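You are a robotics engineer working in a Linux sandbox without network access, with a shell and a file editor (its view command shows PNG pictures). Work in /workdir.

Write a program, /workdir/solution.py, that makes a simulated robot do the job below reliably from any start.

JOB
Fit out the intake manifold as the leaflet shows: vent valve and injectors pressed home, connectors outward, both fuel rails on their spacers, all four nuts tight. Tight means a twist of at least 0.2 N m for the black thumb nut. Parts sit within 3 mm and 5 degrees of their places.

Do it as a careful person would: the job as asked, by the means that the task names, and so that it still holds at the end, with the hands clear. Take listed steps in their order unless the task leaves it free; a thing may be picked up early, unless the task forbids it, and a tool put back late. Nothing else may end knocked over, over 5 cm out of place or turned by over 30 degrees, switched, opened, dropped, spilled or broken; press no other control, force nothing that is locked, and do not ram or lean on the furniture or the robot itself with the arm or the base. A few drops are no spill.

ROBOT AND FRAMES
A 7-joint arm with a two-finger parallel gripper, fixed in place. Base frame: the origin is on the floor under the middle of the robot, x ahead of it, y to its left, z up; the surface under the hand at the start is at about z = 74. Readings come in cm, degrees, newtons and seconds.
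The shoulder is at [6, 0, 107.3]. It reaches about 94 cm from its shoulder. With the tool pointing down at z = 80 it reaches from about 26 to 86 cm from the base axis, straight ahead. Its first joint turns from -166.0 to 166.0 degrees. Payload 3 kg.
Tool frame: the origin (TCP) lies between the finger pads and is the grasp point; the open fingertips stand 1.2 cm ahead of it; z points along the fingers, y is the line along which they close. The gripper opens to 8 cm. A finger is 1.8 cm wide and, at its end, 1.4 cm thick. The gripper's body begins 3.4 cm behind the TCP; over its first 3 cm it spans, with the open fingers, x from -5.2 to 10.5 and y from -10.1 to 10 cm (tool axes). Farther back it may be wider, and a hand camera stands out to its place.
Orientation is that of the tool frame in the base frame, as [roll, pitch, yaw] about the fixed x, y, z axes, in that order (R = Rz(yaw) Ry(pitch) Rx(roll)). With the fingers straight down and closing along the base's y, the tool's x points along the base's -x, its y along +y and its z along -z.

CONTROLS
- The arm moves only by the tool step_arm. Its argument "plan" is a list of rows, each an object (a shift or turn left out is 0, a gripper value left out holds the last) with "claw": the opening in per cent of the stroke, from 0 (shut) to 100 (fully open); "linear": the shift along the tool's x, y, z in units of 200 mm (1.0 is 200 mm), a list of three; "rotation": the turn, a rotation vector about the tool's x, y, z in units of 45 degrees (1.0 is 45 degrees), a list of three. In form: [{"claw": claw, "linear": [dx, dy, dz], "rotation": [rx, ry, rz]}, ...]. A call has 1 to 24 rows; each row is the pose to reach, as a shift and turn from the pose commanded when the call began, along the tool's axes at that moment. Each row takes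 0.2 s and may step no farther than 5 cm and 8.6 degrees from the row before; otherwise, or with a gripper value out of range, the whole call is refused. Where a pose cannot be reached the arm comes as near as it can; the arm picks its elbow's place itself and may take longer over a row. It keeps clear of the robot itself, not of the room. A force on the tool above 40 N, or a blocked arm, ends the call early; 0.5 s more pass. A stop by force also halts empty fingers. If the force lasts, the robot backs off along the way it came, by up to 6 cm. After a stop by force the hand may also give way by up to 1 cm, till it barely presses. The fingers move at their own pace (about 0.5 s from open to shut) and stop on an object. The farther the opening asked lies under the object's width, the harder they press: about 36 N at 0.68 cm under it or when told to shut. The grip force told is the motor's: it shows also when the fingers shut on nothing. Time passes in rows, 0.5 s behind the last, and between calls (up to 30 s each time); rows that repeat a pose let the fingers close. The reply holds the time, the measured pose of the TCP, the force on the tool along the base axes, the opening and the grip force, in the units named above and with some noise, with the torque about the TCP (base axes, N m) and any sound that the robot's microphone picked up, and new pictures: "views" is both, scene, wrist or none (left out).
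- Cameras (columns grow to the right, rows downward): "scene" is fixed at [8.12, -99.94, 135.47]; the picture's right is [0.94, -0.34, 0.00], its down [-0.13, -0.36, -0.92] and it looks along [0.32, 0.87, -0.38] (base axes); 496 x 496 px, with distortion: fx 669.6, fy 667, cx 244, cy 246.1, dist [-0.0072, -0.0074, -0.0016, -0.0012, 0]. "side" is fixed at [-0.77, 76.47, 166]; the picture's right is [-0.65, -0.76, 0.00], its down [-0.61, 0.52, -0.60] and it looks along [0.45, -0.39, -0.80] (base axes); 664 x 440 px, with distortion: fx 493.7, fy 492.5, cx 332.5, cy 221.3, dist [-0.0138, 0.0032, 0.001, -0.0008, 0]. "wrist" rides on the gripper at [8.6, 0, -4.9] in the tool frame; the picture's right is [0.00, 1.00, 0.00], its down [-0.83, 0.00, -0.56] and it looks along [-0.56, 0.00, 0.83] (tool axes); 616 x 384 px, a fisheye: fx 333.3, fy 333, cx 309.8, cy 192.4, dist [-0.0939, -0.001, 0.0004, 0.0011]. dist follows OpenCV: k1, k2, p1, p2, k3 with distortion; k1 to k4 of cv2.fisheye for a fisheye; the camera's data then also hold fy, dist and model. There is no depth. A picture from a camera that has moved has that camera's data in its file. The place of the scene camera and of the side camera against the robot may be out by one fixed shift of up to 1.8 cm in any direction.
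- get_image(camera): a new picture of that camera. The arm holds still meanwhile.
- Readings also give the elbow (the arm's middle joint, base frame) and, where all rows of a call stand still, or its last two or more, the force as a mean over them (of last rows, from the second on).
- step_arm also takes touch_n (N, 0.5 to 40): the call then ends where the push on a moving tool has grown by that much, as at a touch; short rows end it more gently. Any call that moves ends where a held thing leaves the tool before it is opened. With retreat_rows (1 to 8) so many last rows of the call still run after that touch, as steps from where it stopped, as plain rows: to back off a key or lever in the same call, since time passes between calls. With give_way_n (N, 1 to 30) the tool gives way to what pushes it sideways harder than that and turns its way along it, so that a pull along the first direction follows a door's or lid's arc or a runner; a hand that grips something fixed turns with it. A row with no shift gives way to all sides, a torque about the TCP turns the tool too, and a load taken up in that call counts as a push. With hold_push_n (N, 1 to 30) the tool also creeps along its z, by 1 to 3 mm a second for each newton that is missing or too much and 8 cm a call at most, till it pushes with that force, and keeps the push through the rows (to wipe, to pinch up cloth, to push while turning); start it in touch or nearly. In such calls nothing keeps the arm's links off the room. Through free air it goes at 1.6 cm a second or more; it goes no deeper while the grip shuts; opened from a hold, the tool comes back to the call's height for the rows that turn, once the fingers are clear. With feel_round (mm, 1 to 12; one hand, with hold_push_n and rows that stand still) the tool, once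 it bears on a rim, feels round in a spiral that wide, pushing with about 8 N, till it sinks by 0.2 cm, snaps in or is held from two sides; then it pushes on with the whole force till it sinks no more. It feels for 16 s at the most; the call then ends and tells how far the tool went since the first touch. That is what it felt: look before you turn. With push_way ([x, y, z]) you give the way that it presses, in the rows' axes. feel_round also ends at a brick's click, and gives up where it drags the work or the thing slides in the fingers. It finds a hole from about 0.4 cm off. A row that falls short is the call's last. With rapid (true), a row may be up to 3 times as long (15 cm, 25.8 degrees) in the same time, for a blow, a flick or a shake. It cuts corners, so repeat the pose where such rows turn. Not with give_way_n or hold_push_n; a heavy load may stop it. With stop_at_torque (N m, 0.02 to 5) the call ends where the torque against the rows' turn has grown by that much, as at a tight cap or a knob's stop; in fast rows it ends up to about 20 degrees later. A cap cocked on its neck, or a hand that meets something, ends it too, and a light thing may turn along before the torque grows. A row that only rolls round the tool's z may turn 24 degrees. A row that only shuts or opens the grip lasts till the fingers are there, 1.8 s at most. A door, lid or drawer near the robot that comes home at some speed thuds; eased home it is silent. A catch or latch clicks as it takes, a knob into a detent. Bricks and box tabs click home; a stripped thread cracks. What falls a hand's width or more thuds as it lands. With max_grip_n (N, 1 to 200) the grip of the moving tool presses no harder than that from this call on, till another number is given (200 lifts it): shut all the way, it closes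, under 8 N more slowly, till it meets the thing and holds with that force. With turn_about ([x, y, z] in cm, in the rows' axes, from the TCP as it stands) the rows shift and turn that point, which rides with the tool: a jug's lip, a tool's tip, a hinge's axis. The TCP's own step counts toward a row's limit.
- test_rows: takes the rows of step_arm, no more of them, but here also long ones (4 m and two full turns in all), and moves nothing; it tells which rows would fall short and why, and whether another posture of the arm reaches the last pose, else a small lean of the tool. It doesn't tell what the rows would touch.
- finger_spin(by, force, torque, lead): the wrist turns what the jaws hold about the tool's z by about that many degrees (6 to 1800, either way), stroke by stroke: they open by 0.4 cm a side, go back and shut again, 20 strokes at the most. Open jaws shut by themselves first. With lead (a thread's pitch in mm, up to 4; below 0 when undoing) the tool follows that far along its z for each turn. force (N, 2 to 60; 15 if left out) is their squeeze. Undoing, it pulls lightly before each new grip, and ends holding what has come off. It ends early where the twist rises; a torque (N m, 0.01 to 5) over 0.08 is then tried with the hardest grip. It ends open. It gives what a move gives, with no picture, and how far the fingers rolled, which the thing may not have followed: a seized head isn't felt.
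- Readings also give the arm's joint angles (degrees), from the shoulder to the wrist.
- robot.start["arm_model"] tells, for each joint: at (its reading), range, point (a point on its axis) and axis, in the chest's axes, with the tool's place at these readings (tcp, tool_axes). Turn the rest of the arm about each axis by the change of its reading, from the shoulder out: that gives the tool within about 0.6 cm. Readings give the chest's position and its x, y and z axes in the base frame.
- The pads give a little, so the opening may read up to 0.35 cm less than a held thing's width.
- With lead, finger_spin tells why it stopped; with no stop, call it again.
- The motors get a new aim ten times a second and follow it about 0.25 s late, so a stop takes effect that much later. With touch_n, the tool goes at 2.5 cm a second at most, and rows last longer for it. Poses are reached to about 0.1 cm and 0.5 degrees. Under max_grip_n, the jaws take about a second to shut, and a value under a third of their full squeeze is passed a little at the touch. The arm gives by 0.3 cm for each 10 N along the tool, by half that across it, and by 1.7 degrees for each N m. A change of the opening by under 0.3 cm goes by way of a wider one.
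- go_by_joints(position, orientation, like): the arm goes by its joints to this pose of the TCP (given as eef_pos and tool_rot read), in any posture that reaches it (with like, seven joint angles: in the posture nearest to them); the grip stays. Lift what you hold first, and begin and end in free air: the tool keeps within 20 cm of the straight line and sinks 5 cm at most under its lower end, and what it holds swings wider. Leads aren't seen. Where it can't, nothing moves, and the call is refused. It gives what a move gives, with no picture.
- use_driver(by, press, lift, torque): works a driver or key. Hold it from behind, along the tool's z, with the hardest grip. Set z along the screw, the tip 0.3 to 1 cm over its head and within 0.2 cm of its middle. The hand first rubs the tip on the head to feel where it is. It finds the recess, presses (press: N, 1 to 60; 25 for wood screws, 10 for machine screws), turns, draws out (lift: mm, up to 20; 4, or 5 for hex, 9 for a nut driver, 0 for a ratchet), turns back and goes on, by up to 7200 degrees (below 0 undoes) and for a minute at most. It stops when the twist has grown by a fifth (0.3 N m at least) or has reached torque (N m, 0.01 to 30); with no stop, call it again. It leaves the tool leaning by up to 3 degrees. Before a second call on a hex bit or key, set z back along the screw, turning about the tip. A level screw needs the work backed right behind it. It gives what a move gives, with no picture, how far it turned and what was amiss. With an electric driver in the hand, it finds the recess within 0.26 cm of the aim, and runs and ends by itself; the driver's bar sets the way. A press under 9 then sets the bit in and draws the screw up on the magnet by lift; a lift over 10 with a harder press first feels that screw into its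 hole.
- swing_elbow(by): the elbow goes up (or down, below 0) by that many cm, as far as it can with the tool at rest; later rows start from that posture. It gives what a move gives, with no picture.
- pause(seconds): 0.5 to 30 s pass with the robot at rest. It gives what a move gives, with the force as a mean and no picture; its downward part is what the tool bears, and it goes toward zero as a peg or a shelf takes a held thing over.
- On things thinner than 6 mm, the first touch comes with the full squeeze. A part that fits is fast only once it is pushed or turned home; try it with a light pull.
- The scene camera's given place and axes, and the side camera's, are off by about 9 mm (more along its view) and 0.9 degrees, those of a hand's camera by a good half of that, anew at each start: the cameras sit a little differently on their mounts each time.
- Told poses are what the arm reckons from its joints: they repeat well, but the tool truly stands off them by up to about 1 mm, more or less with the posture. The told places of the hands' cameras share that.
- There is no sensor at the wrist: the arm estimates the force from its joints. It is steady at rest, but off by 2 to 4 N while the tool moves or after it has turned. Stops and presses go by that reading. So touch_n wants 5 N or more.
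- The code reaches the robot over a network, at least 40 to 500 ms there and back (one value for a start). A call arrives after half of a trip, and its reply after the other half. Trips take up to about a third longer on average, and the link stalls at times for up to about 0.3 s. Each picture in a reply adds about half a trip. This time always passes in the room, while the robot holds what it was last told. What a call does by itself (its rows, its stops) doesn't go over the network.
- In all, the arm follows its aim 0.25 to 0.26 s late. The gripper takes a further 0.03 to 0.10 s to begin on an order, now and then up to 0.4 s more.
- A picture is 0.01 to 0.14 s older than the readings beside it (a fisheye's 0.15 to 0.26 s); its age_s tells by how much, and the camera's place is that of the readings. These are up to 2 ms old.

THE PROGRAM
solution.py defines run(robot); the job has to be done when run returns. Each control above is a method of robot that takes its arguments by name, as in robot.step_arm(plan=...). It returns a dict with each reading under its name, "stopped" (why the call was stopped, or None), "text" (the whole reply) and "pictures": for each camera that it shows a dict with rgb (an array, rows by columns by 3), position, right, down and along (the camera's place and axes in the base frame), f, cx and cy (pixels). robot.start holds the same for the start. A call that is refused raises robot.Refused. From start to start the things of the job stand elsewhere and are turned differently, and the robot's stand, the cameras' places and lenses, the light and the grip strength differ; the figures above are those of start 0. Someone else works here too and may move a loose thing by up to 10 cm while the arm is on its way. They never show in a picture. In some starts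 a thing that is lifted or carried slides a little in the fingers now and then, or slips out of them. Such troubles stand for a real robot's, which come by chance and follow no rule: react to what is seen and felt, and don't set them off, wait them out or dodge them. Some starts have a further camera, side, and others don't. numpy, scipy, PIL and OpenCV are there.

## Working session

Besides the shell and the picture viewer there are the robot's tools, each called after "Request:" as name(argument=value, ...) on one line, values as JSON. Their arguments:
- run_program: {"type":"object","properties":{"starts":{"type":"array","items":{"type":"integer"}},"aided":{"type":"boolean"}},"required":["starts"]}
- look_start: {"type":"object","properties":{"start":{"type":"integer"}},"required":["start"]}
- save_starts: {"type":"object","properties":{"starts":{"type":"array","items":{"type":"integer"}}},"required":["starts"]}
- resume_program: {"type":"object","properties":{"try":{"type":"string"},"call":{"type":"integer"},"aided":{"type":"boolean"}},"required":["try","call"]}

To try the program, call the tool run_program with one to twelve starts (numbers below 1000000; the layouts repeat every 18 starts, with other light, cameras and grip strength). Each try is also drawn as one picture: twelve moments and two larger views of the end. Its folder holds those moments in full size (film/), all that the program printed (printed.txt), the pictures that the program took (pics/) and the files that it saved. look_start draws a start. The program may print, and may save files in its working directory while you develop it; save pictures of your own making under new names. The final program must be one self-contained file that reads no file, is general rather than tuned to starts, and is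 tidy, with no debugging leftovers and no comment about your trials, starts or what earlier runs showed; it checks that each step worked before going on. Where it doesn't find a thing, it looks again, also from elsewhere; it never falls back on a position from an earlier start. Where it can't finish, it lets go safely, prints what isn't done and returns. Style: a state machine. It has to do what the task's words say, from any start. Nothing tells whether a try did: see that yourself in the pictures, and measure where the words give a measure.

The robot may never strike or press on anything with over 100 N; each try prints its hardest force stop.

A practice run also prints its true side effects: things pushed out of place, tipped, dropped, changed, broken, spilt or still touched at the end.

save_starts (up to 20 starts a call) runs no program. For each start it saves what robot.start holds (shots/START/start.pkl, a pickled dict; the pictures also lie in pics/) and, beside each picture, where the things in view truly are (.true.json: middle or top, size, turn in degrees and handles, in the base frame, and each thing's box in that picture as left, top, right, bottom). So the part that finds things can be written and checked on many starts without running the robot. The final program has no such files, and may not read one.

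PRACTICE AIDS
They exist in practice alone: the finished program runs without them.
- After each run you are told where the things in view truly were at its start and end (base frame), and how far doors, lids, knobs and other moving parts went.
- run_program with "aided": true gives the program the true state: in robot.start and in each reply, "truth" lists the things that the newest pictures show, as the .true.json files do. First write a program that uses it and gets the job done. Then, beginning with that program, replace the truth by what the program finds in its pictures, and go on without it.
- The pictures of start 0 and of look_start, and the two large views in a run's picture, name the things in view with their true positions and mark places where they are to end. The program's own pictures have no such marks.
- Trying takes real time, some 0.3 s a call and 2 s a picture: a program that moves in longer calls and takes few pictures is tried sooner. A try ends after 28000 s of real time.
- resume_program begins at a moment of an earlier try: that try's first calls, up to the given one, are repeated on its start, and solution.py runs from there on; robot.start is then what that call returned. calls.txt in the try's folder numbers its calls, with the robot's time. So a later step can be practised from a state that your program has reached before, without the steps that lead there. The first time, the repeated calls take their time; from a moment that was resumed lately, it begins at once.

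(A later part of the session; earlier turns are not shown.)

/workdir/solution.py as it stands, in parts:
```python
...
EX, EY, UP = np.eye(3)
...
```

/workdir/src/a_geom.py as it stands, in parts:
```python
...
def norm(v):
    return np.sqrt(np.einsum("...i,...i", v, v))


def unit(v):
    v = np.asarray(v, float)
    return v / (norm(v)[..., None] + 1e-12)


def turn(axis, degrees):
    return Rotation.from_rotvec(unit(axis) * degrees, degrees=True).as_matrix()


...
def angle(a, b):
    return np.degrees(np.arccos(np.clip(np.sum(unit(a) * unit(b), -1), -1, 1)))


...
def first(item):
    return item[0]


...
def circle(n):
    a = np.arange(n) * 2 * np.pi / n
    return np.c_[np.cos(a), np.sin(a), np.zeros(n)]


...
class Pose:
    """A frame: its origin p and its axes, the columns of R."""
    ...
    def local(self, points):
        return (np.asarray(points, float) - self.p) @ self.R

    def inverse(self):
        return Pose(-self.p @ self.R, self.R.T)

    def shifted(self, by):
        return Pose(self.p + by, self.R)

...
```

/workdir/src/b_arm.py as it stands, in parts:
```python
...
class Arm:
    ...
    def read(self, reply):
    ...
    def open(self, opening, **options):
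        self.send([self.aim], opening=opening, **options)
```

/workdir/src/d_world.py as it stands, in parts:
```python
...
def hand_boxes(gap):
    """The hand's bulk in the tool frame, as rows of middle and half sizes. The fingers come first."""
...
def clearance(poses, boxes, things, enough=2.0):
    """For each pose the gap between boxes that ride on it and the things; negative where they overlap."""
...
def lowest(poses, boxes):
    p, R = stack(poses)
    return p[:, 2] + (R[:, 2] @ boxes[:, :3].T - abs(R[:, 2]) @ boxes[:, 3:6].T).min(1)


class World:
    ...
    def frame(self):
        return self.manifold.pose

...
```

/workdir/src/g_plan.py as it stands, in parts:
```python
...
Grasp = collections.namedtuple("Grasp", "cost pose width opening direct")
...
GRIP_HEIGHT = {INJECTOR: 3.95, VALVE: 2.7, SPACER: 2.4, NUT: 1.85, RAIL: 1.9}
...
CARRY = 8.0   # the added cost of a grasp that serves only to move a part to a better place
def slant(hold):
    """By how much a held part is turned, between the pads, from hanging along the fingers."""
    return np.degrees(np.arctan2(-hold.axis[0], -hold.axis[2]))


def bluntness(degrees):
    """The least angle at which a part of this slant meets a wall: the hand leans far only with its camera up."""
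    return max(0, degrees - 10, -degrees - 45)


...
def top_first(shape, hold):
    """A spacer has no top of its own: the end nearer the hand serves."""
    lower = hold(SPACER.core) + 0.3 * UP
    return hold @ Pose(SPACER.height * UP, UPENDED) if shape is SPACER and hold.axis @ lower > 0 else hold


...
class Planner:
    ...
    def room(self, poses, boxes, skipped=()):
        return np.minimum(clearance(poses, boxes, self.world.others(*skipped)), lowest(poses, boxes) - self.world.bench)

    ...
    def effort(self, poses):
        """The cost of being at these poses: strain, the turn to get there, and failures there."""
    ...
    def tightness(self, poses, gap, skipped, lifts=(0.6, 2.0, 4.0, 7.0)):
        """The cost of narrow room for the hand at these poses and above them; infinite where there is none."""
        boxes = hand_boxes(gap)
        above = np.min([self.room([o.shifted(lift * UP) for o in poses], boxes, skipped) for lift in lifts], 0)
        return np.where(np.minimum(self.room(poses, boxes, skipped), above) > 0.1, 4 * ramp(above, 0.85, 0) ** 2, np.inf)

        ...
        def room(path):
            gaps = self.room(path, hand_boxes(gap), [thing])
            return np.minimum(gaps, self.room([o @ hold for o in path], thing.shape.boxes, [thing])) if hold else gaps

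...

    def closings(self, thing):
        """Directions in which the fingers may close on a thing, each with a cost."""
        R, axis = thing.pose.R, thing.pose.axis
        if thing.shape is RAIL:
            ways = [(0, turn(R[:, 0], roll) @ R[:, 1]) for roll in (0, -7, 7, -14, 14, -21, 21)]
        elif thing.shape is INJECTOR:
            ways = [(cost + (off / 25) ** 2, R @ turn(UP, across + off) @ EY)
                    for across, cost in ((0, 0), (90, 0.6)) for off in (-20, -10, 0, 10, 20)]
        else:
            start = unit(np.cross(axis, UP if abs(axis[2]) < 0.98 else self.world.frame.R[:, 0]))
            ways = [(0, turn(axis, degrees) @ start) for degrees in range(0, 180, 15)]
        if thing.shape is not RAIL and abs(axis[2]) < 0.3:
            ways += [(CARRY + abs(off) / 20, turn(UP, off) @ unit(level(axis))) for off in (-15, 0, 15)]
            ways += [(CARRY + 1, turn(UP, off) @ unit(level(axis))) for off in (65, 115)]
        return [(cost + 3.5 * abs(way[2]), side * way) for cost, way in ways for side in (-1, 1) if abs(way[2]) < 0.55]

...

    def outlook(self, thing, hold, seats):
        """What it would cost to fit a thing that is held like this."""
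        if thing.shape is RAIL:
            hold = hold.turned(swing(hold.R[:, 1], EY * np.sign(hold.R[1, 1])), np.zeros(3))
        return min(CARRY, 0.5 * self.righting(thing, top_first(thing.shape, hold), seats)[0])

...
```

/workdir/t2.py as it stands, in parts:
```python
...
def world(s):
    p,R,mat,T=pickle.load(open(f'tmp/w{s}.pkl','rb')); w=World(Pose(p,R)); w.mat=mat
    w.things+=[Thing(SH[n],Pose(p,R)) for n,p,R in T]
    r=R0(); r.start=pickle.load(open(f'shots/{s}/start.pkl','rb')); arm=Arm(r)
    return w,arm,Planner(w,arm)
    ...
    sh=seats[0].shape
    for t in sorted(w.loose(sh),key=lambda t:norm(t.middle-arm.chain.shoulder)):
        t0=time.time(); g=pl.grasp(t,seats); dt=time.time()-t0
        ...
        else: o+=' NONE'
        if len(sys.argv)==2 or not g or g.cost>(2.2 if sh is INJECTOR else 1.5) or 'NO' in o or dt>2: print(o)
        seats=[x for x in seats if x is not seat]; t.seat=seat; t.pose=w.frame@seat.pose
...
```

View /workdir/start0/pics/000_side.png

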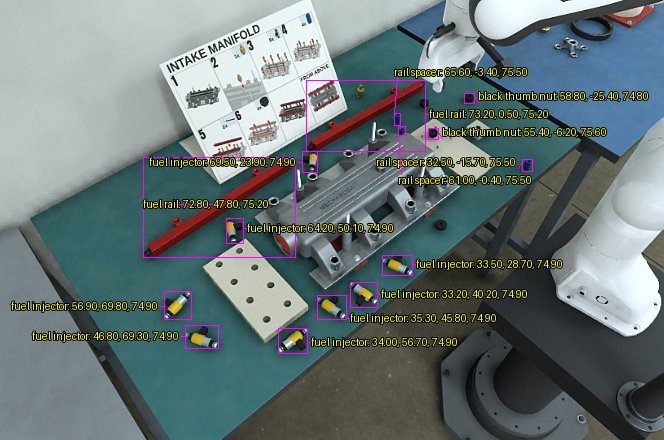

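```bash
cd /workdir && cat g11.py ex/e3.py ex/e5.py ex/e6.py; cat tmp/o1 tmp/o2
```

```text
from dv import *
import sys
def mosaic(V,w,si,z,cell=0.2,U=(-66,66),W=(-30,48)):
    u=np.arange(*U,cell); v=np.arange(*W,cell)[::-1]
    P=w.frame(np.stack(np.broadcast_arrays(u[None],v[:,None],z),-1)); best=np.full(P.shape[:2],1e9); im=np.zeros(P.shape,np.float32)
    for x in V:
        px=x.project(P); d=P-x.pose.p; c=np.where(x.holds(px)&~((px[...,1]>190)&(abs(abs(px[...,0]-x.centre[0])-190)<110)),norm(d[...,:2])/-d[...,2],1e9); m=c<best
        im[m]=x.sample(px[m])*si.gain; best[m]=c[m]
    return im
if __name__=='__main__':
    ims=[]
    for s in map(int,sys.argv[1:]):
        V,w,si,m=scene(s); ims.append(label(bgr(mosaic(V,w,si,1.0),.8),s))
    save(mont(ims,2))
def run(robot):
    robot=Rec(robot); arm=Arm(robot); sh=arm.chain.shoulder
    h0=heading(arm.pose.p-sh)
    for az in sorted([0,40,-40],key=lambda a:abs(a-h0)):
        t=level(sh)+turn(UP,az)@EX*50+BENCH_Z*UP
        robot.tag='scan'; go(arm,viewpoint(t,50,az,15),look=True,rest=1)
        M=find_manifold(arm.view)
        if M: break
    else: return
    robot.tag='scan2'; go(arm,viewpoint(M.p,46,heading(M.p-sh),10),look=True,rest=1); M=find_manifold(arm.view) or M
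    c=M([0,0,6.5]); az=heading(c-sh); fw=heading(M.R[:,1])
    if M.R[:,1]@(c-sh)<0: print('FLIPPED',file=LOG); M=M@Pose(R=turn(UP,180)); fw=heading(M.R[:,1])
    for i,(yaw,lean,d) in enumerate([(az-80,25,34),(az+85,25,34),(az+165,15,36),(fw,45,32)]):
        robot.tag='cal%d'%i; go(arm,viewpoint(c,d,yaw,lean),look=True,rest=1)
    for i,(u,v) in enumerate([(-12,-12),(-35,-5),(-28,22),(0,20),(28,22),(38,-5),(14,-12)]):
        t=M([u,v,0]); r=norm(level(t-sh))
        for lean in (8,15,25,35,45):
            robot.tag='sur%d'%i
            if go(arm,viewpoint(t,38,heading(t-sh),lean),look=True,rest=1): break
    robot.tag='shut'; arm.grip(look=True)
import os
def run(robot):
    robot=Rec(robot); arm=Arm(robot); s=int(os.getcwd().split('start')[-1])
    def T(t): robot.tag=t; print(t,file=LOG)
    M={0:Pose([50.95,24.13,0],turn(UP,-90)),1:Pose([40.15,38.88,0],turn(UP,-45)),5:Pose([50.91,28.26,0],turn(UP,-45))}[s%18]
    def Q(u,v,z,yaw,tilt=0): return M@Pose([u,v,z],hand_down(yaw)@turn(EY,tilt))
    def descend(P,z0,z1,dz,F):
        for z in np.arange(z0,z1,-dz):
            arm.move(Pose([*P.p[:2],z],P.R),rest=2)
            if norm(arm.force)>F: break
    if s%18==1:
        R=hand_down(45); c=np.array([76.48,17.22,0])
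        T('v0'); go(arm,viewpoint(c+76*UP,14,-10,55),look=True,rest=1)
        go(arm,Pose(c+95*UP,R),opening=3.6); T('v1'); arm.move(Pose(c+80*UP,R),look=True,rest=1)
        T('v2'); arm.move(Pose(c+77.2*UP,R),look=True,touch_n=7)
        T('v3'); arm.grip(15); arm.move(Pose(c+95*UP,R),look=True,max_grip_n=200)
        go(arm,Q(6,0,95,90)); T('v4'); arm.move(Q(6,0,88.6,90),look=True,rest=2,step=2)
        descend(Q(6,0,88.6,90),87.8,84.5,0.15,30)
        T('v5'); arm.open(3.6,look=True); arm.move(Q(6,0,93,90))
        T('v7'); go(arm,viewpoint(M([6,0,85]),17,45,55),look=True,rest=1)
        T('touch'); go(arm,Q(18,0,95,180),opening=0)
        for u in (18,19.5,20,20.3):
            arm.move(Q(u,0,85.3,180)); descend(Q(u,0,0,180),84.6,83,0.15,7); arm.move(Q(u,0,85.3,180))
        arm.move(Q(22,0,85.3,180),Q(22,0,82,180))
        for u in np.arange(21,19.5,-.1):
            arm.move(Q(u,0,82,180),rest=2); print('u',M.local(arm.pose.p),file=LOG)
            if norm(arm.force)>8: break
        arm.move(Q(21.2,0,82,180)); T('body'); arm.move(Q(21.2,0,79,180),touch_n=7,look=True)
        arm.move(Q(22,0,93,180))
        T('edge'); go(arm,viewpoint(M([19.6,0,83]),22,45,50),opening=8,look=True,rest=1)
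    elif s%18==0:
        top=turn(UP,19)@EX; g=np.array([33.5,28.7,75.35])+0.6*top; flip=180*(s==36); R=hand_down(19-flip)
        if flip: top=turn(UP,-90)@EX; g=np.array([34.0,56.7,75.35])+0.6*top; R=hand_down(90)
        go(arm,Pose(g+20*UP,R),opening=5); arm.move(Pose(g+3*UP,R)); T('i0'); arm.move(Pose(g,R),touch_n=7); arm.grip(10)
        def see(): tru(robot,'inj',arm.pose.p)
        arm.move(Pose(g+20*UP,R)); go(arm,Q(21.3,0,95,180-flip)); T('i1'); arm.move(Q(21.3,0,85.5,180-flip),look=True,rest=1); see()
        arm.grip(3)
        for z in (83,80.2):
            T('p%.1f'%z); arm.move(Q(21.3,0,z,180-flip),touch_n=8,look=True,rest=2); see()
        arm.grip(10); arm.move(Q(22.5,0,81,180-flip),Q(23,0,92,180-flip)); go(arm,Q(23,0,92,flip)); T('s0'); arm.move(Q(23,0,86.4,flip),look=True,rest=1); see()
        arm.grip(3)
        for u in (20.6,):
            T('s%.1f'%u); arm.move(Q(u,0,86.4,flip),touch_n=8,look=True,rest=2); see()
        arm.grip(200); arm.move(Q(22,0,86.5,flip),Q(22,0,95,flip))
        yaw=180; sg=-1 if flip else 1
        go(arm,Q(-5.59,sg*11.05,95,yaw)); T('o'); arm.move(Q(-5.59,sg*11.05,85.5,yaw),look=True,rest=2); c=tru(robot,'inj',arm.pose.p)
        P=arm.aim.shifted(level(M([-5.59,sg*11.05,0])-c)); T('o2'); arm.move(P,look=True,rest=2)
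        descend(P,84.7,82,0.2,30); T('in'); arm.picture(); see()
        T('rel'); arm.open(4.6,look=True); see(); arm.grip(200); arm.aim=arm.pose
        for a in (4,8,12,0):
            arm.move(Pose([*P.p[:2],arm.aim.p[2]],P.R).turned(turn(UP,a),M([-5.59,sg*10.2,0])),rest=2); print('torque',arm.torque,file=LOG)
            if a==12: T('tw'); arm.picture(); see()
        for k in range(6): arm.move(arm.aim.shifted(0.2*UP),rest=2)
        T('pulled'); arm.picture(); see()
        descend(P,arm.aim.p[2],82.3,0.4,25); arm.open(4.6); arm.move(arm.aim.shifted(10*UP))
        T('done'); go(arm,viewpoint(M([-5.59,sg*10.2,82]),20,-90,45),look=True,rest=1); see()
    else:
        c=M.local([66.5,10.8,75.45]); g=Q(c[0]-0.3,c[1],c[2],0,-15)
        if g.axis@M.R[:,0]>0: g=Q(c[0]-0.3,c[1],c[2],0,15)
        g=Q(c[0]+0.6,c[1],76.0,180,15)
        if g.axis@M.R[:,0]>0: g=Q(c[0]+0.6,c[1],76.0,180,-15)
        g=g.shifted(-0.35*UP); g=g.turned(turn(M.R[:,1],8),g.p); print(M.R.T@g.axis,file=LOG)
        def see(): tru(robot,'spacer',arm.pose.p)
        go(arm,g.shifted(20*UP),opening=3); T('s0'); arm.move(g.shifted(8*UP)); arm.move(g,touch_n=7,look=True); arm.grip(8)
        arm.move(g.shifted(18*UP)); go(arm,Q(21.25,0,93,180)); T('s1'); arm.move(Q(21.25,0,86,180),look=True,rest=1); see(); arm.grip(3)
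        for z in (83,80.2):
            T('p%.1f'%z); arm.move(Q(21.25,0,z,180),touch_n=8,look=True,rest=2); see()
        arm.grip(15); T('up'); arm.move(Q(22,0,81,180),Q(22,0,92,180),look=True,rest=1); see()
import os
def run(robot):
    robot=Rec(robot); arm=Arm(robot); s=int(os.getcwd().split('start')[-1])
    M=Pose([50.95,24.13,0],turn(UP,-90)); tip=M([-11.18,-7.8,88.5]); k=s//18
    if k<2: yaw=0; L=[(x,y) for y in ((0,2,4,7),(-2,-4,-7,9))[k] for x in (-1.9,-2.5,-3.1,-3.8,-4.6,-5.3,-6,-7.5)]
    elif k==2: yaw=180; L=[(x,y) for y in (0,2.3,-2.3,5) for x in (2.2,2.8,3.5,4.5,6,8.6,11)]
    else: yaw=90; L=[(0,-y) for y in (1.3,1.7,2.1,2.5,2.9,3.3,6,9,9.8,10.3,10.8,11.5)]+[(x,-9.5) for x in (-2,2,-2.8,2.8)]+[(x,-1.0) for x in (1.1,1.3,1.5)]
    R=hand_down(yaw); go(arm,Pose(tip+6*UP-R@[*L[0],0],R),opening=0)
    out=open('probe.txt','w')
    for x,y in L:
        P=Pose(tip-R@[x,y,0],R); top=1.6 if abs(y)<3.4 and abs(x)<1.6 else -2.8
        arm.move(Pose([*arm.pose.p[:2],tip[2]+top],R),Pose([*arm.pose.p[:2],tip[2]+top],R),P.shifted(top*UP),rest=1,step=2.5)
        if arm.stopped: break
        arm.move(P.shifted(-(9.5 if k<3 else 7.5)*UP),touch_n=7)
        print((x,y),round(tip[2]-arm.pose.p[2],1),'' if arm.stopped else 'free',end='; ',file=out,flush=True)
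    arm.move(arm.aim.shifted(10*UP))
start 1
  injector [-16. -15.] r40 t90 0.3s c13.8 h74 p-9 r0 z1.5 w6.6/7.0 False
  injector [-39.   1.] r67 t90 0.1s c9.4 h-170 p0 r0 z1.3 w6.6/8.0 False
  injector [-33.  16.] r76 t88 0.2s c2.4 h-91 p0 r-1 z1.4 w1.9/3.4 True | slant -88->0 c1.4 [  6. -10.] h79 p0 r0 stroke h179 p44 r0
  injector [-40.  13.] r78 t89 0.2s c2.5 h141 p-9 r0 z1.5 w3.7/5.2 True | slant -79->0 c3.4 [ 6. 10.] h-9 p0 r0 stroke h179 p44 r0
  injector [-27.  29.] r86 t89 0.2s NONE
  spacer [30. 10.] r67 t89 0.7s c3.6 h-169 p0 r0 z1.4 w1.6/3.1 True | slant -89->0 c1.2 [11. -8.] h60 p0 r0 stroke h179 p29 r0
  fuel rail [-23.  21.] r77 t0 0.1s c2.3 h0 p9 r0 z1.9 w2.1/3.6 True | slant -9->None c0.3 [  0. -10.] h0 p9 r0
  nut [ -3. -17.] r35 t0 0.5s c2.2 h90 p-9 r0 z1.8 w2.6/4.1 True | slant 10->None c0.1 [-11.   8.] h91 p-10 r0
  total 8 s
start 2
  injector [-15. -20.] r36 t89 0.2s c2.3 h-114 p0 r0 z1.5 w3.7/5.2 True | slant -89->0 c1.2 [17. 10.] h-9 p0 r0 stroke h179 p44 r0
  injector [-40. -11.] r51 t89 0.2s c8.4 h176 p0 r0 z1.5 w6.6/8.0 False
  injector [-42.   4.] r65 t89 0.4s c2.5 h-105 p0 r0 z1.5 w3.7/5.2 True | slant -89->12 c2.5 [-17.  10.] h-9 p-11 r0 stroke h179 p44 r0
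  injector [-31.  14.] r71 t90 0.2s c2.3 h-131 p-9 r0 z1.5 w3.7/5.2 True | slant -80->0 c2.6 [  6. -10.] h169 p0 r0 stroke h179 p44 r0
  injector [-44.  13.] r74 t89 0.3s c2.5 h-132 p-9 r0 z1.5 w3.7/5.2 True | slant -79->0 c3.1 [ 6. 10.] h-9 p0 r0 stroke h179 p44 r0
  spacer [2. 6.] r65 t0 2.1s NONE
  fuel rail [23. 22.] r88 t0 0.3s NONE
  nut [33. 13.] r85 t0 1.5s c6.4 h-74 p39 r0 z2.2 w2.6/4.1 True | slant -40->None c1.3 [11.  8.] h-65 p40 r0
  total 10 s
start 3
  injector [-40. -10.] r41 t90 0.1s c9.5 h163 p-9 r0 z1.5 w6.6/8.0 False
  injector [-45.  -1.] r52 t89 0.3s c2.3 h15 p9 r1 z1.7 w3.7/5.2 True | slant -99->0 c1.4 [17. 10.] h-9 p0 r0 stroke h179 p44 r0
  injector [-42.   7.] r57 t89 0.3s c2.3 h165 p19 r0 z1.7 w3.7/5.2 True | slant 69->0 c1.2 [-6. 10.] h170 p0 r0 stroke h0 p-19 r0
  injector [-25.  14.] r60 t89 0.2s c2.7 h-161 p19 r0 z1.6 w3.7/5.2 True | slant 69->-12 c1.9 [  6. -10.] h-10 p11 r0 stroke h0 p-19 r0
  injector [-11.  14.] r61 t90 0.3s c12.0 h-93 p-19 r0 z1.7 w6.6/8.0 False
  injector [-33.  15.] r63 t90 0.3s c2.3 h53 p-9 r0 z1.5 w3.7/5.2 True | slant -80->12 c2.8 [-17.  10.] h-9 p-11 r0 stroke h179 p44 r0
  injector [-32.  29.] r77 t90 0.3s c2.5 h-163 p0 r0 z1.5 w3.7/5.2 True | slant -90->0 c3.2 [ 6. 10.] h-9 p0 r0 stroke h179 p44 r0
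  fuel rail [22. 21.] r80 t0 0.3s NONE
  nut [ 6. 16.] r67 t0 0.9s c5.3 h-90 p-29 r0 z3.0 w2.5/4.1 True | slant 29->None c0.7 [-11.   8.] h119 p-29 r0
  nut [13. 16.] r70 t0 0.3s c1.6 h-104 p-19 r0 z2.1 w2.6/4.1 True | slant 20->None c0.3 [11.  8.] h130 p-20 r0
  nut [23. 15.] r75 t0 0.9s c2.4 h-164 p-9 r0 z1.8 w2.6/4.1 True | slant 10->None c0.2 [-11.  -8.] h-108 p-10 r0
  total 8 s
start 4
  injector [-17. -18.] r35 t89 0.2s c8.8 h85 p0 r0 z1.5 w6.6/8.0 False
  injector [ -6. -15.] r36 t90 0.3s c13.2 h86 p0 r0 z1.9 w6.6/8.0 False
  injector [-24.  -7.] r48 t89 0.2s NONE
  injector [-26.  11.] r65 t89 0.3s c12.3 h-66 p0 r0 z1.5 w4.0/4.9 False
  injector [-14.  24.] r75 t90 0.2s c2.4 h81 p0 r0 z1.5 w3.7/5.2 True | slant -90->0 c3.1 [ 6. 10.] h-9 p0 r0 stroke h179 p44 r0
  injector [-34.  27.] r83 t89 0.3s c6.4 h-126 p9 r-10 z2.1 w3.7/4.1 True | slant -99->0 c1.3 [-17.  10.] h-160 p0 r0 stroke h179 p44 r0
  fuel rail [25. 22.] r79 t0 0.2s c1.8 h-179 p9 r-6 z1.9 w2.2/3.9 True | slant -9->None c0.6 [  0. -10.] h179 p9 r-6
  total 6 s
start 5
  vent valve [48.  9.] r85 t0 0.7s c1.9 h30 p-29 r0 z2.7 w2.0/3.5 True | slant 29->None c1.0 [6. 0.] h98 p-29 r0
  injector [ -7. -15.] r37 t90 0.2s c12.3 h93 p-9 r0 z1.6 w6.6/8.0 False
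  injector [-29. -17.] r38 t89 0.3s c2.3 h171 p0 r0 z1.5 w3.7/4.6 True | slant -89->0 c1.2 [17. 10.] h-9 p0 r0 stroke h179 p44 r0
  injector [-43.  -6.] r55 t90 0.2s c10.0 h79 p0 r0 z1.3 w6.6/7.5 False
  injector [-30.  11.] r65 t89 0.3s c10.0 h77 p9 r0 z1.5 w6.6/7.0 False
  injector [-25.  14.] r66 t90 0.2s c3.2 h-162 p19 r0 z1.7 w3.7/5.2 True | slant -110->0 c2.6 [-17.  10.] h-9 p0 r0 stroke h179 p29 r0
  injector [-40.  12.] r69 t90 0.3s c2.6 h-82 p-9 r0 z1.5 w3.7/5.2 True | slant -80->0 c3.1 [ 6. 10.] h-9 p0 r0 stroke h179 p44 r0
  spacer [23. -1.] r61 t90 0.8s c6.7 h0 p39 r0 z1.6 w1.6/3.1 True | slant 50->0 c1.2 [11.  8.] h0 p0 r0 stroke h0 p-19 r0
  nut [44. 14.] r86 t0 0.7s c2.2 h-135 p29 r0 z1.8 w2.6/4.1 True | slant -30->None c0.8 [-11.  -8.] h75 p30 r0
  total 8 s
start 6
  injector [-15. -21.] r31 t89 0.3s c2.4 h-112 p9 r0 z1.5 w3.7/5.2 True | slant -99->-12 c1.3 [17. 10.] h-9 p12 r0 stroke h179 p44 r0
  injector [-13. -15.] r33 t90 0.2s NONE
  injector [-23.  -8.] r45 t58 0.1s NONE
  injector [-6. 16.] r54 t89 0.2s NONE
  injector [-43.   5.] r70 t89 0.4s c3.0 h37 p9 r0 z1.5 w3.7/5.2 True | slant -99->-12 c3.3 [ 6. 10.] h-9 p12 r0 stroke h179 p44 r0
  injector [-42.  14.] r74 t90 0.6s c8.8 h105 p-9 r0 z1.5 w3.7/5.2 False
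  spacer [ 8. 15.] r49 t0 2.4s c4.5 h-90 p-29 r0 z3.5 w1.6/3.1 True | slant 29->None c1.0 [11.  8.] h-167 p-29 r0
  spacer [ 3. 14.] r50 t0 2.4s c5.5 h-90 p-29 r0 z3.7 w1.6/3.1 True | slant 29->None c1.0 [-11.  -8.] h-86 p-29 r0
  spacer [35. 14.] r53 t0 13.5s c1.4 h-60 p19 r0 z2.4 w1.6/3.1 True | slant -19->None c1.4 [11. -8.] h100 p19 r0
  fuel rail [-23.  22.] r68 t0 0.2s c8.5 h178 p0 r0 z1.9 w2.1/3.6 False
  nut [ 20. -18.] r18 t0 1.1s c4.8 h-14 p49 r0 z1.8 w2.6/4.1 True | slant -50->None c2.1 [-11.   8.] h80 p50 r0
  nut [28. -4.] r33 t0 1.2s c1.9 h0 p19 r0 z2.8 w2.6/4.1 True | slant -19->None c1.4 [11. -8.] h87 p19 r0
  total 27 s
start 7
  injector [-13. -16.] r44 t90 0.2s NONE
  injector [-17. -16.] r47 t89 0.3s c13.4 h-118 p49 r0 z1.9 w6.6/8.0 False
  injector [-22.   7.] r68 t58 0.1s NONE
  injector [-39.   1.] r74 t89 0.1s c8.4 h-178 p0 r0 z1.5 w6.6/8.0 False
  injector [-30.  14.] r78 t89 0.2s c2.7 h-90 p9 r0 z1.5 w1.9/3.4 True | slant -99->-12 c1.4 [ 6. 10.] h89 p12 r0 stroke h179 p44 r0
  spacer [31. 30.] r83 t0 0.7s c2.0 h104 p-19 r0 z3.0 w1.6/3.1 True | slant 19->None c0.5 [11. -8.] h56 p-19 r0
  fuel rail [-25.  19.] r80 t0 0.2s c2.0 h168 p9 r0 z1.9 w2.1/3.6 True | slant -10->None c0.2 [ 0. 10.] h0 p10 r0
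  nut [ 16. -16.] r35 t0 0.9s c3.0 h120 p-19 r0 z1.9 w2.6/4.1 True | slant 19->None c0.3 [-11.  -8.] h88 p-19 r0
  nut [  2. -16.] r37 t0 0.6s c2.6 h90 p-9 r0 z2.0 w2.6/4.1 True | slant 10->None c0.1 [-11.   8.] h62 p-10 r0
  total 7 s
start 8
  injector [-34. -17.] r31 t90 0.3s c2.9 h-138 p-9 r0 z1.5 w3.7/4.6 True | slant -80->0 c1.2 [17. 10.] h-9 p0 r0 stroke h179 p44 r0
  injector [-12. -15.] r33 t90 0.2s c12.0 h103 p-19 r0 z1.7 w6.6/8.0 False
  injector [-25.  12.] r58 t88 0.2s c10.4 h176 p19 r0 z1.6 w6.6/8.0 False
  injector [-47.   8.] r60 t89 0.3s c2.3 h163 p0 r1 z1.5 w3.7/5.2 True | slant -89->12 c2.5 [-17.  10.] h-9 p-11 r0 stroke h179 p44 r0
  injector [-14.  15.] r61 t89 0.3s NONE
  injector [-36.  14.] r62 t89 0.3s c4.5 h139 p19 r0 z1.9 w3.7/5.2 True | slant 69->0 c3.0 [ 6. 10.] h170 p0 r0 stroke h0 p-19 r0
  spacer [-1. 14.] r64 t0 0.8s c2.1 h90 p29 r0 z2.8 w1.6/3.1 True | slant -29->None c0.7 [11.  8.] h-39 p29 r0
  spacer [20. 15.] r74 t0 2.1s c4.6 h104 p19 r0 z2.2 w1.6/2.5 True | slant -20->None c0.3 [11. -8.] h-51 p20 r0
  fuel rail [23. 20.] r80 t0 0.1s c2.7 h-179 p9 r-7 z1.9 w2.2/3.9 True | slant -9->None c0.6 [  0. -10.] h179 p9 r-6
  nut [24. -8.] r59 t0 0.5s c1.8 h-29 p29 r0 z2.6 w2.6/4.1 True | slant -30->None c0.8 [11. -8.] h-90 p30 r0
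  nut [51. -3.] r84 t0 0.6s c1.9 h30 p-19 r0 z1.8 w2.6/4.1 True | slant 20->None c0.6 [-11.  -8.] h-103 p-20 r0
  total 9 s
start 9
  injector [-17. -18.] r35 t89 0.2s c4.6 h-49 p0 r10 z2.0 w3.7/4.6 True | slant -89->0 c1.2 [17. 10.] h-19 p0 r0 stroke h179 p44 r0
  injector [-31. -17.] r42 t89 0.4s c5.1 h-159 p0 r0 z1.5 w3.7/4.1 True | slant -89->-12 c1.5 [-17. -10.] h169 p12 r0 stroke h179 p44 r0
  injector [-15.  15.] r67 t90 0.3s c15.9 h-82 p-19 r0 z1.7 w6.6/7.0 False
  injector [-28.  14.] r69 t90 0.3s c2.8 h20 p0 r0 z1.7 w3.7/5.2 True | slant -90->0 c3.1 [ 6. 10.] h-9 p0 r0 stroke h179 p44 r0
  injector [-31.  29.] r83 t90 0.2s c11.4 h-107 p29 r0 z1.7 w6.6/8.0 False
  spacer [ 3. 14.] r66 t0 2.5s c6.9 h-90 p-29 r0 z3.7 w1.6/3.1 True | slant 29->None c0.7 [11.  8.] h31 p-29 r0
  nut [ 16. -17.] r41 t0 0.9s c2.4 h119 p-29 r0 z2.5 w2.6/4.1 True | slant 30->None c0.8 [11.  8.] h30 p-30 r0
  total 10 s
start 10
  injector [-27. -18.] r32 t90 0.4s c3.6 h175 p-19 r0 z1.6 w3.7/4.1 True | slant -70->0 c1.3 [17. 10.] h-9 p0 r0 stroke h179 p44 r0
  injector [-22. -15.] r34 t90 0.4s c11.0 h88 p0 r0 z1.5 w6.6/8.0 False
  injector [-36. -15.] r37 t89 0.2s c8.5 h78 p9 r0 z1.5 w6.6/8.0 False
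  injector [-24.  10.] r60 t89 0.2s NONE
  injector [-44.  14.] r67 t90 0.3s c2.3 h-96 p0 r0 z1.5 w3.7/5.2 True | slant -90->12 c2.5 [-17.  10.] h-9 p-11 r0 stroke h179 p44 r0
  injector [-28.  33.] r83 t89 0.3s c13.2 h-124 p49 r0 z1.9 w6.6/8.0 False
  spacer [21.  3.] r67 t0 1.9s c5.2 h0 p29 r0 z3.0 w1.6/3.1 True | slant -30->None c0.7 [11.  8.] h45 p30 r0
  spacer [51.  0.] r87 t0 1.6s c3.2 h-150 p29 r0 z2.6 w1.6/3.1 True | slant -29->None c0.7 [-11.  -8.] h51 p29 r0
  fuel rail [28. 20.] r85 t0 0.3s NONE
  nut [26. 12.] r78 t0 0.5s c1.7 h165 p-9 r0 z2.2 w2.6/4.1 True | slant 9->None c0.1 [11.  8.] h55 p-9 r0
  nut [39. 10.] r84 t0 1.1s c2.8 h60 p-19 r0 z2.7 w2.6/4.1 True | slant 19->None c0.5 [-11.  -8.] h176 p-19 r0
  total 11 s
start 11
  injector [-10. -15.] r43 t89 0.3s c10.7 h114 p-9 r0 z1.5 w6.6/7.5 False
  injector [-24. -15.] r54 t58 0.6s c2.8 h-158 p39 r-8 z2.7 w1.9/3.4 True | slant 17->0 c1.3 [17. 10.] h79 p0 r0 stroke h0 p-9 r0
  injector [-23.  -3.] r60 t0 0.2s NONE
  injector [-28.  12.] r75 t89 0.2s c9.5 h97 p0 r0 z1.5 w6.6/8.0 False
  injector [-47.  -3.] r79 t90 0.2s c2.3 h147 p-9 r1 z1.7 w3.7/5.2 True | slant -80->-12 c2.3 [-6. 10.] h-9 p12 r0 stroke h179 p44 r0
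  injector [-43.   7.] r82 t90 0.2s c3.6 h156 p-9 r0 z1.6 w3.7/5.2 True | slant -80->-12 c3.6 [ 6. 10.] h-9 p12 r0 stroke h179 p44 r0
  spacer [  7. -16.] r33 t0 1.8s c3.4 h-120 p29 r0 z2.4 w1.6/2.5 True | slant -30->None c0.7 [11.  8.] h-128 p30 r0
  spacer [22.  3.] r49 t0 1.7s c4.4 h0 p29 r0 z3.0 w1.6/3.1 True | slant -29->None c0.8 [11. -8.] h170 p29 r0
  fuel rail [-26.  22.] r82 t0 0.3s NONE
  total 11 s
start 12
  injector [-17. -19.] r31 t89 0.3s c4.7 h-85 p9 r10 z2.1 w3.7/4.6 True | slant -99->0 c1.2 [17. 10.] h-19 p0 r0 stroke h179 p44 r0
  injector [-13. -12.] r36 t24 0.4s c6.5 h94 p-9 r3 z4.1 w1.9/3.4 True | slant 33->0 c1.3 [-17.  10.] h99 p0 r0 stroke h0 p-25 r0
  injector [-23. -15.] r38 t89 0.2s c9.8 h103 p0 r0 z1.5 w6.6/8.0 False
  injector [-38.   2.] r60 t89 0.3s c2.5 h5 p19 r0 z1.7 w3.7/5.2 True | slant -109->-12 c1.4 [ 17. -10.] h9 p12 r0 stroke h179 p29 r0
  injector [-14.  17.] r65 t66 0.2s c4.4 h-86 p0 r-16 z2.5 w3.7/5.2 True | slant -64->12 c2.2 [  6. -10.] h159 p-11 r0 stroke h179 p44 r0
  injector [-27.  15.] r66 t89 0.2s c2.4 h-169 p0 r0 z1.3 w3.7/5.2 True | slant -89->0 c3.1 [ 6. 10.] h-9 p0 r0 stroke h179 p44 r0
  fuel rail [-22.  22.] r72 t0 0.2s c1.9 h-2 p9 r0 z1.9 w2.1/3.6 True | slant -9->None c0.3 [ 0. 10.] h-179 p9 r0
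  nut [  3. -18.] r29 t0 0.5s c2.2 h104 p-19 r0 z2.0 w2.6/4.1 True | slant 19->None c0.3 [-11.   8.] h47 p-19 r0
  total 8 s
start 14
  injector [-11. -16.] r30 t89 0.3s c11.1 h-65 p29 r0 z1.7 w3.7/5.2 False
  injector [-22. -15.] r31 t89 0.3s c12.1 h-109 p19 r0 z1.6 w3.9/4.8 False
  injector [-30. -17.] r32 t89 0.3s c3.8 h-163 p9 r0 z1.5 w3.7/4.1 True | slant -99->0 c1.3 [17. 10.] h-9 p0 r0 stroke h179 p44 r0
  injector [-28.  13.] r60 t89 0.2s c9.1 h77 p19 r0 z1.7 w6.6/8.0 False
  injector [-42.   9.] r61 t89 0.4s c2.6 h-96 p0 r0 z1.5 w3.7/5.2 True | slant -89->0 c3.1 [ 6. 10.] h-9 p0 r0 stroke h179 p44 r0
  spacer [22. -2.] r59 t0 1.1s c3.0 h0 p39 r0 z2.6 w1.6/2.5 True | slant -40->0 c1.2 [11. -8.] h54 p0 r0 stroke h179 p32 r0
  spacer [21.  2.] r61 t0 1.9s NONE
  fuel rail [24. 22.] r80 t0 0.2s c2.1 h178 p9 r-7 z1.9 w2.2/3.9 True | slant -10->None c0.8 [  0. -10.] h179 p9 r-6
  nut [  8. -17.] r38 t0 0.5s c2.0 h105 p-19 r0 z2.2 w2.6/4.1 True | slant 20->None c0.3 [-11.   8.] h79 p-20 r0
  nut [20. 16.] r72 t0 0.9s c3.1 h-134 p-19 r0 z1.9 w2.6/4.1 True | slant 20->None c0.4 [11.  8.] h68 p-20 r0
  total 11 s
```

```bash
cd /workdir && python3 g11.py 2 4 6 7 && cp v/a.png v/b.png && python3 g11.py 8 10 11 14
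```

```text
(no output)
```

View /workdir/v/b.png

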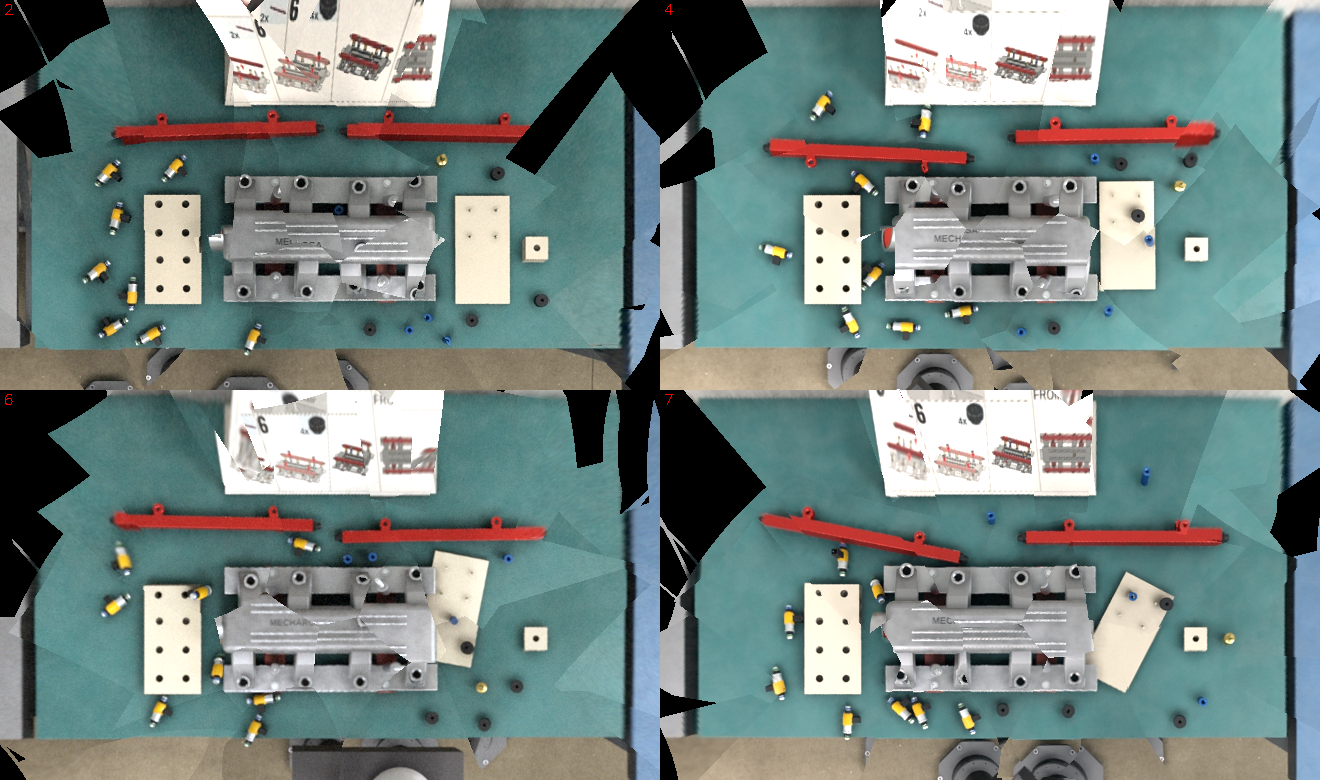

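View /workdir/v/a.png

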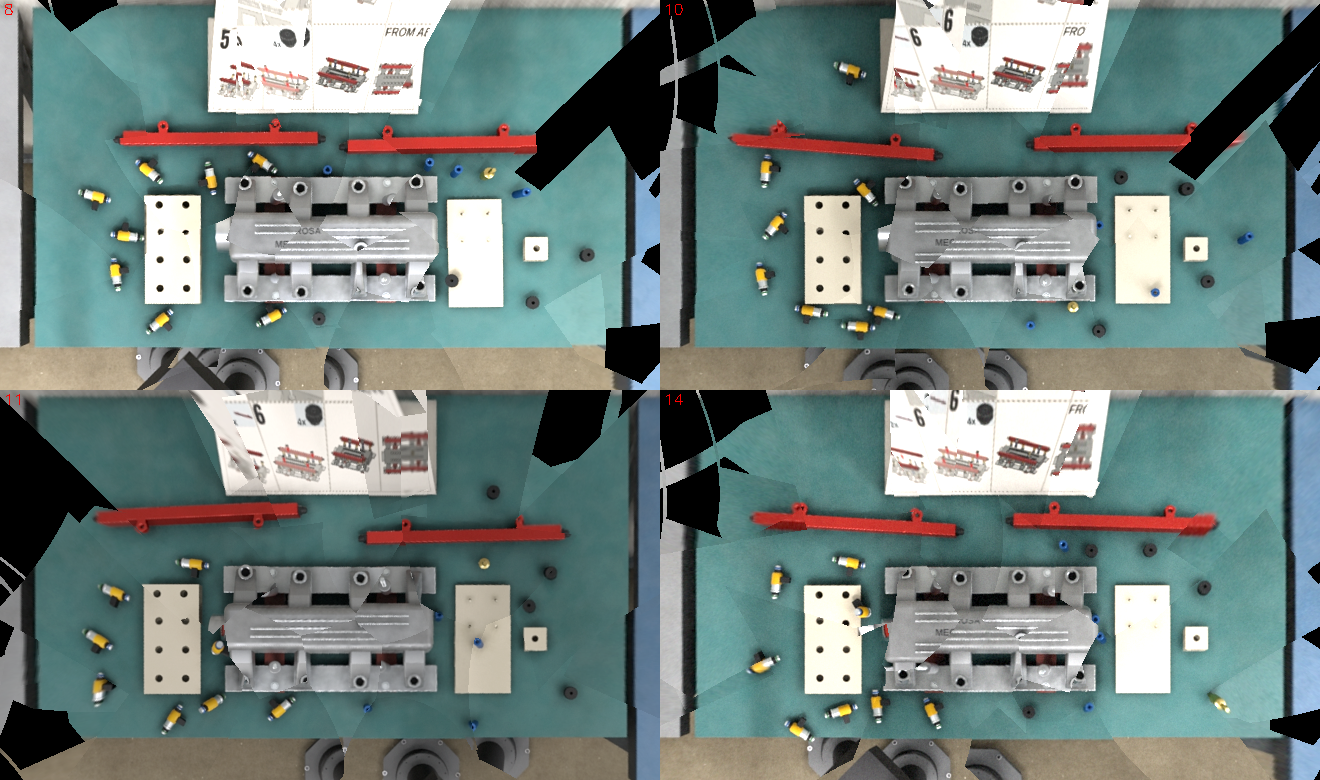

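```bash
cd /workdir && python3 - <<'E'
import re
s=open('src/g_plan.py').read()
a=s.index('    def closings(self, thing):'); b=s.index('    def outlook(self')
new='''    def closings(self, thing, direct):
        """Directions in which the fingers may close on a thing, each with a cost."""
        R, axis = thing.pose.R, thing.pose.axis
        if thing.shape is RAIL:
            ways = [(0, turn(R[:, 0], roll) @ R[:, 1]) for roll in (0, -7, 7, -14, 14, -21, 21)]
        elif not direct:
            ways = [(2 * np.sin(2 * np.radians(angle(way, axis))) ** 2, way) for way in self.world.frame.R.dot(circle(24)[:12].T).T]
        elif thing.shape is INJECTOR:
            ways = [(cost + (off / 25) ** 2, R @ turn(UP, across + off) @ EY)
                    for across, cost in ((0, 0), (90, 0.6)) for off in (-20, -10, 0, 10, 20)]
        else:
            start = unit(np.cross(axis, UP if abs(axis[2]) < 0.98 else self.world.frame.R[:, 0]))
            ways = [(0, turn(axis, degrees) @ start) for degrees in range(0, 180, 15)]
        return [(cost + 3.5 * abs(way[2]), side * way) for cost, way in ways for side in (-1, 1) if abs(way[2]) < 0.55]

    def grip_places(self, thing, R, direct):
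        """Where on a thing the tool may stand, each with a cost."""
        shape, height = thing.shape, GRIP_HEIGHT[thing.shape]
        if shape is RAIL:
            along = thing.pose.R[:, 0] * np.sign(thing.pose.R[:, 0] @ R[:, 0])
            spots = [(abs(x - 2) / 5, x) for x in np.arange(-4, 5)] if direct else [(0, x) for x in np.arange(-19, 20, 2)]
            return [(cost + rise, thing.pose((height + rise) * UP) + x * along) for cost, x in spots for rise in (0, 0.4)]
        heights = [height, shape.height - height] if shape is SPACER else [height]
        if not direct:
            heights = [shape.core[2]] + [z for z in np.arange(0.6, shape.height, 0.9) if abs(thing.pose.axis @ R[:, 1]) < 0.8]
        rises = (0, 0.2, 0.4, 0.6, 0.85) + (1.1, 1.35) * int(shape is SPACER and abs(thing.pose.axis[2]) > 0.9)
        return [(1.5 * rise ** 2 + 3 * abs(x) + (not direct) * abs(z - height) / 3, thing.pose(z * UP) + rise * UP + x * R[:, 0])
                for z in heights for rise in rises for x in ((0,) if direct and not shape.round else (0, -0.45, 0.45))]

    def grasp_options(self, thing, direct):
        """Costs and poses, cheapest first."""
        options = []
        for (cost, way), pitch in itertools.product(self.closings(thing, direct), range(-30, 51, 10)):
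            z = turn(way, pitch) @ unit(way * way[2] - UP)
            R = np.c_[np.cross(way, z), way, z]
            for more, place in self.grip_places(thing, R, direct):
                askew = direct and slant(top_first(thing.shape, Pose(place, R).inverse() @ thing.pose))
                more += (bluntness(askew) / 60) ** 4 if thing.shape is INJECTOR else abs(askew) / 40
                options.append((cost + more + (pitch / 45) ** 2 + CARRY * (not direct), Pose(place, R)))
        floors = lowest([pose for _, pose in options], hand_boxes(2))
        return sorted(itertools.compress(options, floors > self.world.bench + 0.1), key=first)

    def grasp(self, thing, seats, limit=np.inf):
        """The best grasp of a thing, if any; a direct one lets it be fitted at one of the seats."""
        cloud = thing.pose(np.r_[thing.shape.points, thing.shape.skin[:, :3]])
        best, verdicts = Grasp(limit, None, 0, 0, False), {}
        for direct in (True, False):
            options = self.grasp_options(thing, direct) if direct or best.cost > CARRY else []
            while options and options[0][0] < best.cost - 0.15 * (best.cost % CARRY if best.pose else 0):
                batch, options = [self.enclose(cloud, *option, direct) for option in options[:150]], options[150:]
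                for grasp in self.feasible(thing, [grasp for grasp in batch if grasp], best.cost):
                    key = grasp.pose.R.round(2).tobytes()
                    if direct and key not in verdicts and grasp.cost < best.cost:
                        verdicts[key] = self.outlook(thing, grasp.pose.inverse() @ thing.pose, seats)
                    more = verdicts.get(key, 0) * direct
                    best = min(best, grasp._replace(cost=grasp.cost + more, direct=direct and more < CARRY), key=first)
        return best if best.pose else None

    @staticmethod
    def enclose(cloud, cost, pose, direct):
        """The grasp with the fingers evenly about what lies between them."""
        x, y, z = pose.local(cloud).T
        padded, passed = y[(abs(x) < 0.9) & (abs(z - 0.2) < 1)], y[(abs(x) < 1.1) & (z < 1.3)]
        if len(padded) and np.ptp(padded) > 1.2 and not np.any((abs(x) < 2.2) & (z < -3.2)):
            middle = (padded.min() + padded.max()) / 2
            if abs(passed - middle).max() < 3.75:
                return Grasp(cost, pose.shifted(middle * pose.R[:, 1]), np.ptp(padded), 2 * abs(passed - middle).max(), direct)
        return None

    def feasible(self, thing, grasps, limit):
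        """Those of the grasps that are in reach and have room, with their openings; cheapest first."""
        sized, found = collections.defaultdict(list), []
        gaps = self.room([g.pose for g in grasps], hand_boxes(0)[6:], [thing]) if grasps else []
        for (grasp, gap), (slack, cost) in itertools.product(zip(grasps, gaps), ((0.7, 0), (0.45, 0.4), (0.22, 1.2))):
            if gap > 0.1 and grasp.cost + cost < limit:
                sized[min(8.0, round(5 * grasp.opening + 10 * slack) / 5)].append(grasp._replace(cost=grasp.cost + cost))
        for opening, group in sized.items():
            boxes = hand_boxes(opening)
            group = list(itertools.compress(group, self.room([g.pose for g in group], boxes[:6], [thing]) > 0.1))
            if group:
                poses = [g.pose for g in group]
                way_in = np.min([self.room([o.shifted(-back * o.axis) for o in poses], boxes, [thing]) for back in (1.5, 3.5, 7)]
                                + [clearance(poses, boxes[7:], [thing]) - 0.1], 0)
                costs = self.tightness(poses, opening, [thing]) + np.where(way_in > 0.1, 0, np.inf)
                found += [g._replace(cost=g.cost + cost, opening=opening) for g, cost in zip(group, costs) if g.cost + cost < limit]
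        efforts = self.effort([g.pose for g in found]) if found else []
        return sorted((g._replace(cost=g.cost + effort) for g, effort in zip(found, efforts) if np.isfinite(effort)), key=first)

'''
open('src/g_plan.py','w').write(s[:a]+new+s[b:])
t=open('t2.py').read()
t=t.replace("key=lambda t:norm(t.middle-arm.chain.shoulder)","key=lambda t:clearance([Pose(t.middle)],[(0,0,4,.1,.1,4)],[w.casting],30.)[0]").replace("g.cost>(2.2 if sh is INJECTOR else 1.5) or 'NO' in o or dt>2","g.cost>5 or 'NO' in o or dt>4")
open('t2.py','w').write(t)
E
(python3 t2.py 0 1 2 3 4 5 6 > tmp/o1 2>&1 &) ; python3 t2.py 7 8 9 10 11 12 14 > tmp/o2 2>&1; sleep 8; cat tmp/o1 tmp/o2 | cut -c1-100
```

```text
start 7
  injector [-22.   7.] r68 t58 3.3s c12.8 h150 p29 r0 z3.7 w2.5/3.4 False
  injector [-17. -16.] r47 t89 1.8s NONE
  injector [-13. -16.] r44 t90 0.5s c9.6 h89 p-9 r0 z1.5 w3.7/5.4 False
  injector [-39.   1.] r74 t89 0.5s c8.6 h-180 p0 r0 z1.5 w6.6/8.0 False
  total 16 s
start 8
  injector [-14.  15.] r61 t89 0.5s c10.5 h74 p19 r0 z1.6 w6.5/8.0 False
  injector [-12. -15.] r33 t90 0.4s c10.1 h105 p-19 r0 z1.7 w6.6/8.0 False
  injector [-25.  12.] r58 t88 0.4s c9.7 h-74 p0 r0 z1.4 w3.8/5.2 False
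  total 14 s
start 9
  injector [-15.  15.] r67 t90 0.4s c9.3 h-90 p-9 r0 z1.7 w6.7/8.0 False
  injector [-17. -18.] r35 t89 0.1s c7.1 h-49 p9 r10 z2.0 w3.7/4.0 True | slant -99->0 c1.2 [17. 10.
  injector [-31. -17.] r42 t89 0.2s c5.4 h-159 p0 r0 z1.5 w3.7/4.2 True | slant -89->12 c1.7 [ -6. -
  injector [-31.  29.] r83 t90 1.4s c9.5 h-90 p29 r0 z1.7 w6.6/8.0 False
  spacer [ 3. 14.] r66 t0 1.8s c6.9 h-90 p-29 r0 z3.7 w1.6/3.0 True | slant 29->None c0.7 [-11.   8.
  total 12 s
start 10
  injector [-22. -15.] r34 t90 0.4s c9.7 h90 p0 r0 z1.5 w6.6/8.0 False
  injector [-24.  10.] r60 t89 1.8s c11.7 h180 p19 r0 z1.6 w5.4/6.8 False
  injector [-36. -15.] r37 t89 0.4s c8.7 h74 p9 r0 z1.5 w6.6/8.0 False
  injector [-28.  33.] r83 t89 4.0s c11.3 h-135 p39 r0 z1.7 w6.0/8.0 False
  spacer [21.  3.] r67 t0 1.9s c5.2 h0 p29 r0 z3.0 w1.6/3.0 True | slant -30->None c0.7 [11.  8.] h4
  spacer [51.  0.] r87 t0 9.2s c3.2 h-150 p29 r0 z2.6 w1.6/3.0 True | slant -29->None c0.7 [-11.  -8
  nut [39. 10.] r84 t0 5.8s c2.7 h60 p-19 r0 z2.7 w2.6/4.0 True | slant 19->None c0.3 [11.  8.] h56 
  total 31 s
start 11
  injector [-10. -15.] r43 t89 0.5s c9.9 h59 p0 r0 z1.3 w2.0/3.6 False
  injector [-28.  12.] r75 t89 0.7s c9.3 h-180 p0 r0 z1.5 w1.9/3.4 False
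  fuel rail [-26.  22.] r82 t0 8.0s c10.5 h-177 p-9 r-6 z2.3 w2.2/3.6 False
  total 21 s
start 12
  injector [-13. -12.] r36 t24 0.4s c6.4 h94 p-9 r3 z4.1 w1.9/3.4 True | slant 33->0 c1.3 [-17.  10.
  injector [-23. -15.] r38 t89 0.5s c9.3 h29 p9 r0 z1.5 w1.3/3.4 False
  injector [-17. -19.] r31 t89 1.0s c9.6 h90 p0 r0 z1.3 w3.7/5.0 False
  total 11 s
start 14
  injector [-11. -16.] r30 t89 0.6s c9.3 h-60 p19 r0 z1.7 w3.8/5.2 False
  injector [-28.  13.] r60 t89 0.5s c9.1 h165 p0 r0 z1.5 w1.9/3.4 False
  spacer [21.  2.] r61 t0 3.0s NONE
  total 13 s
```

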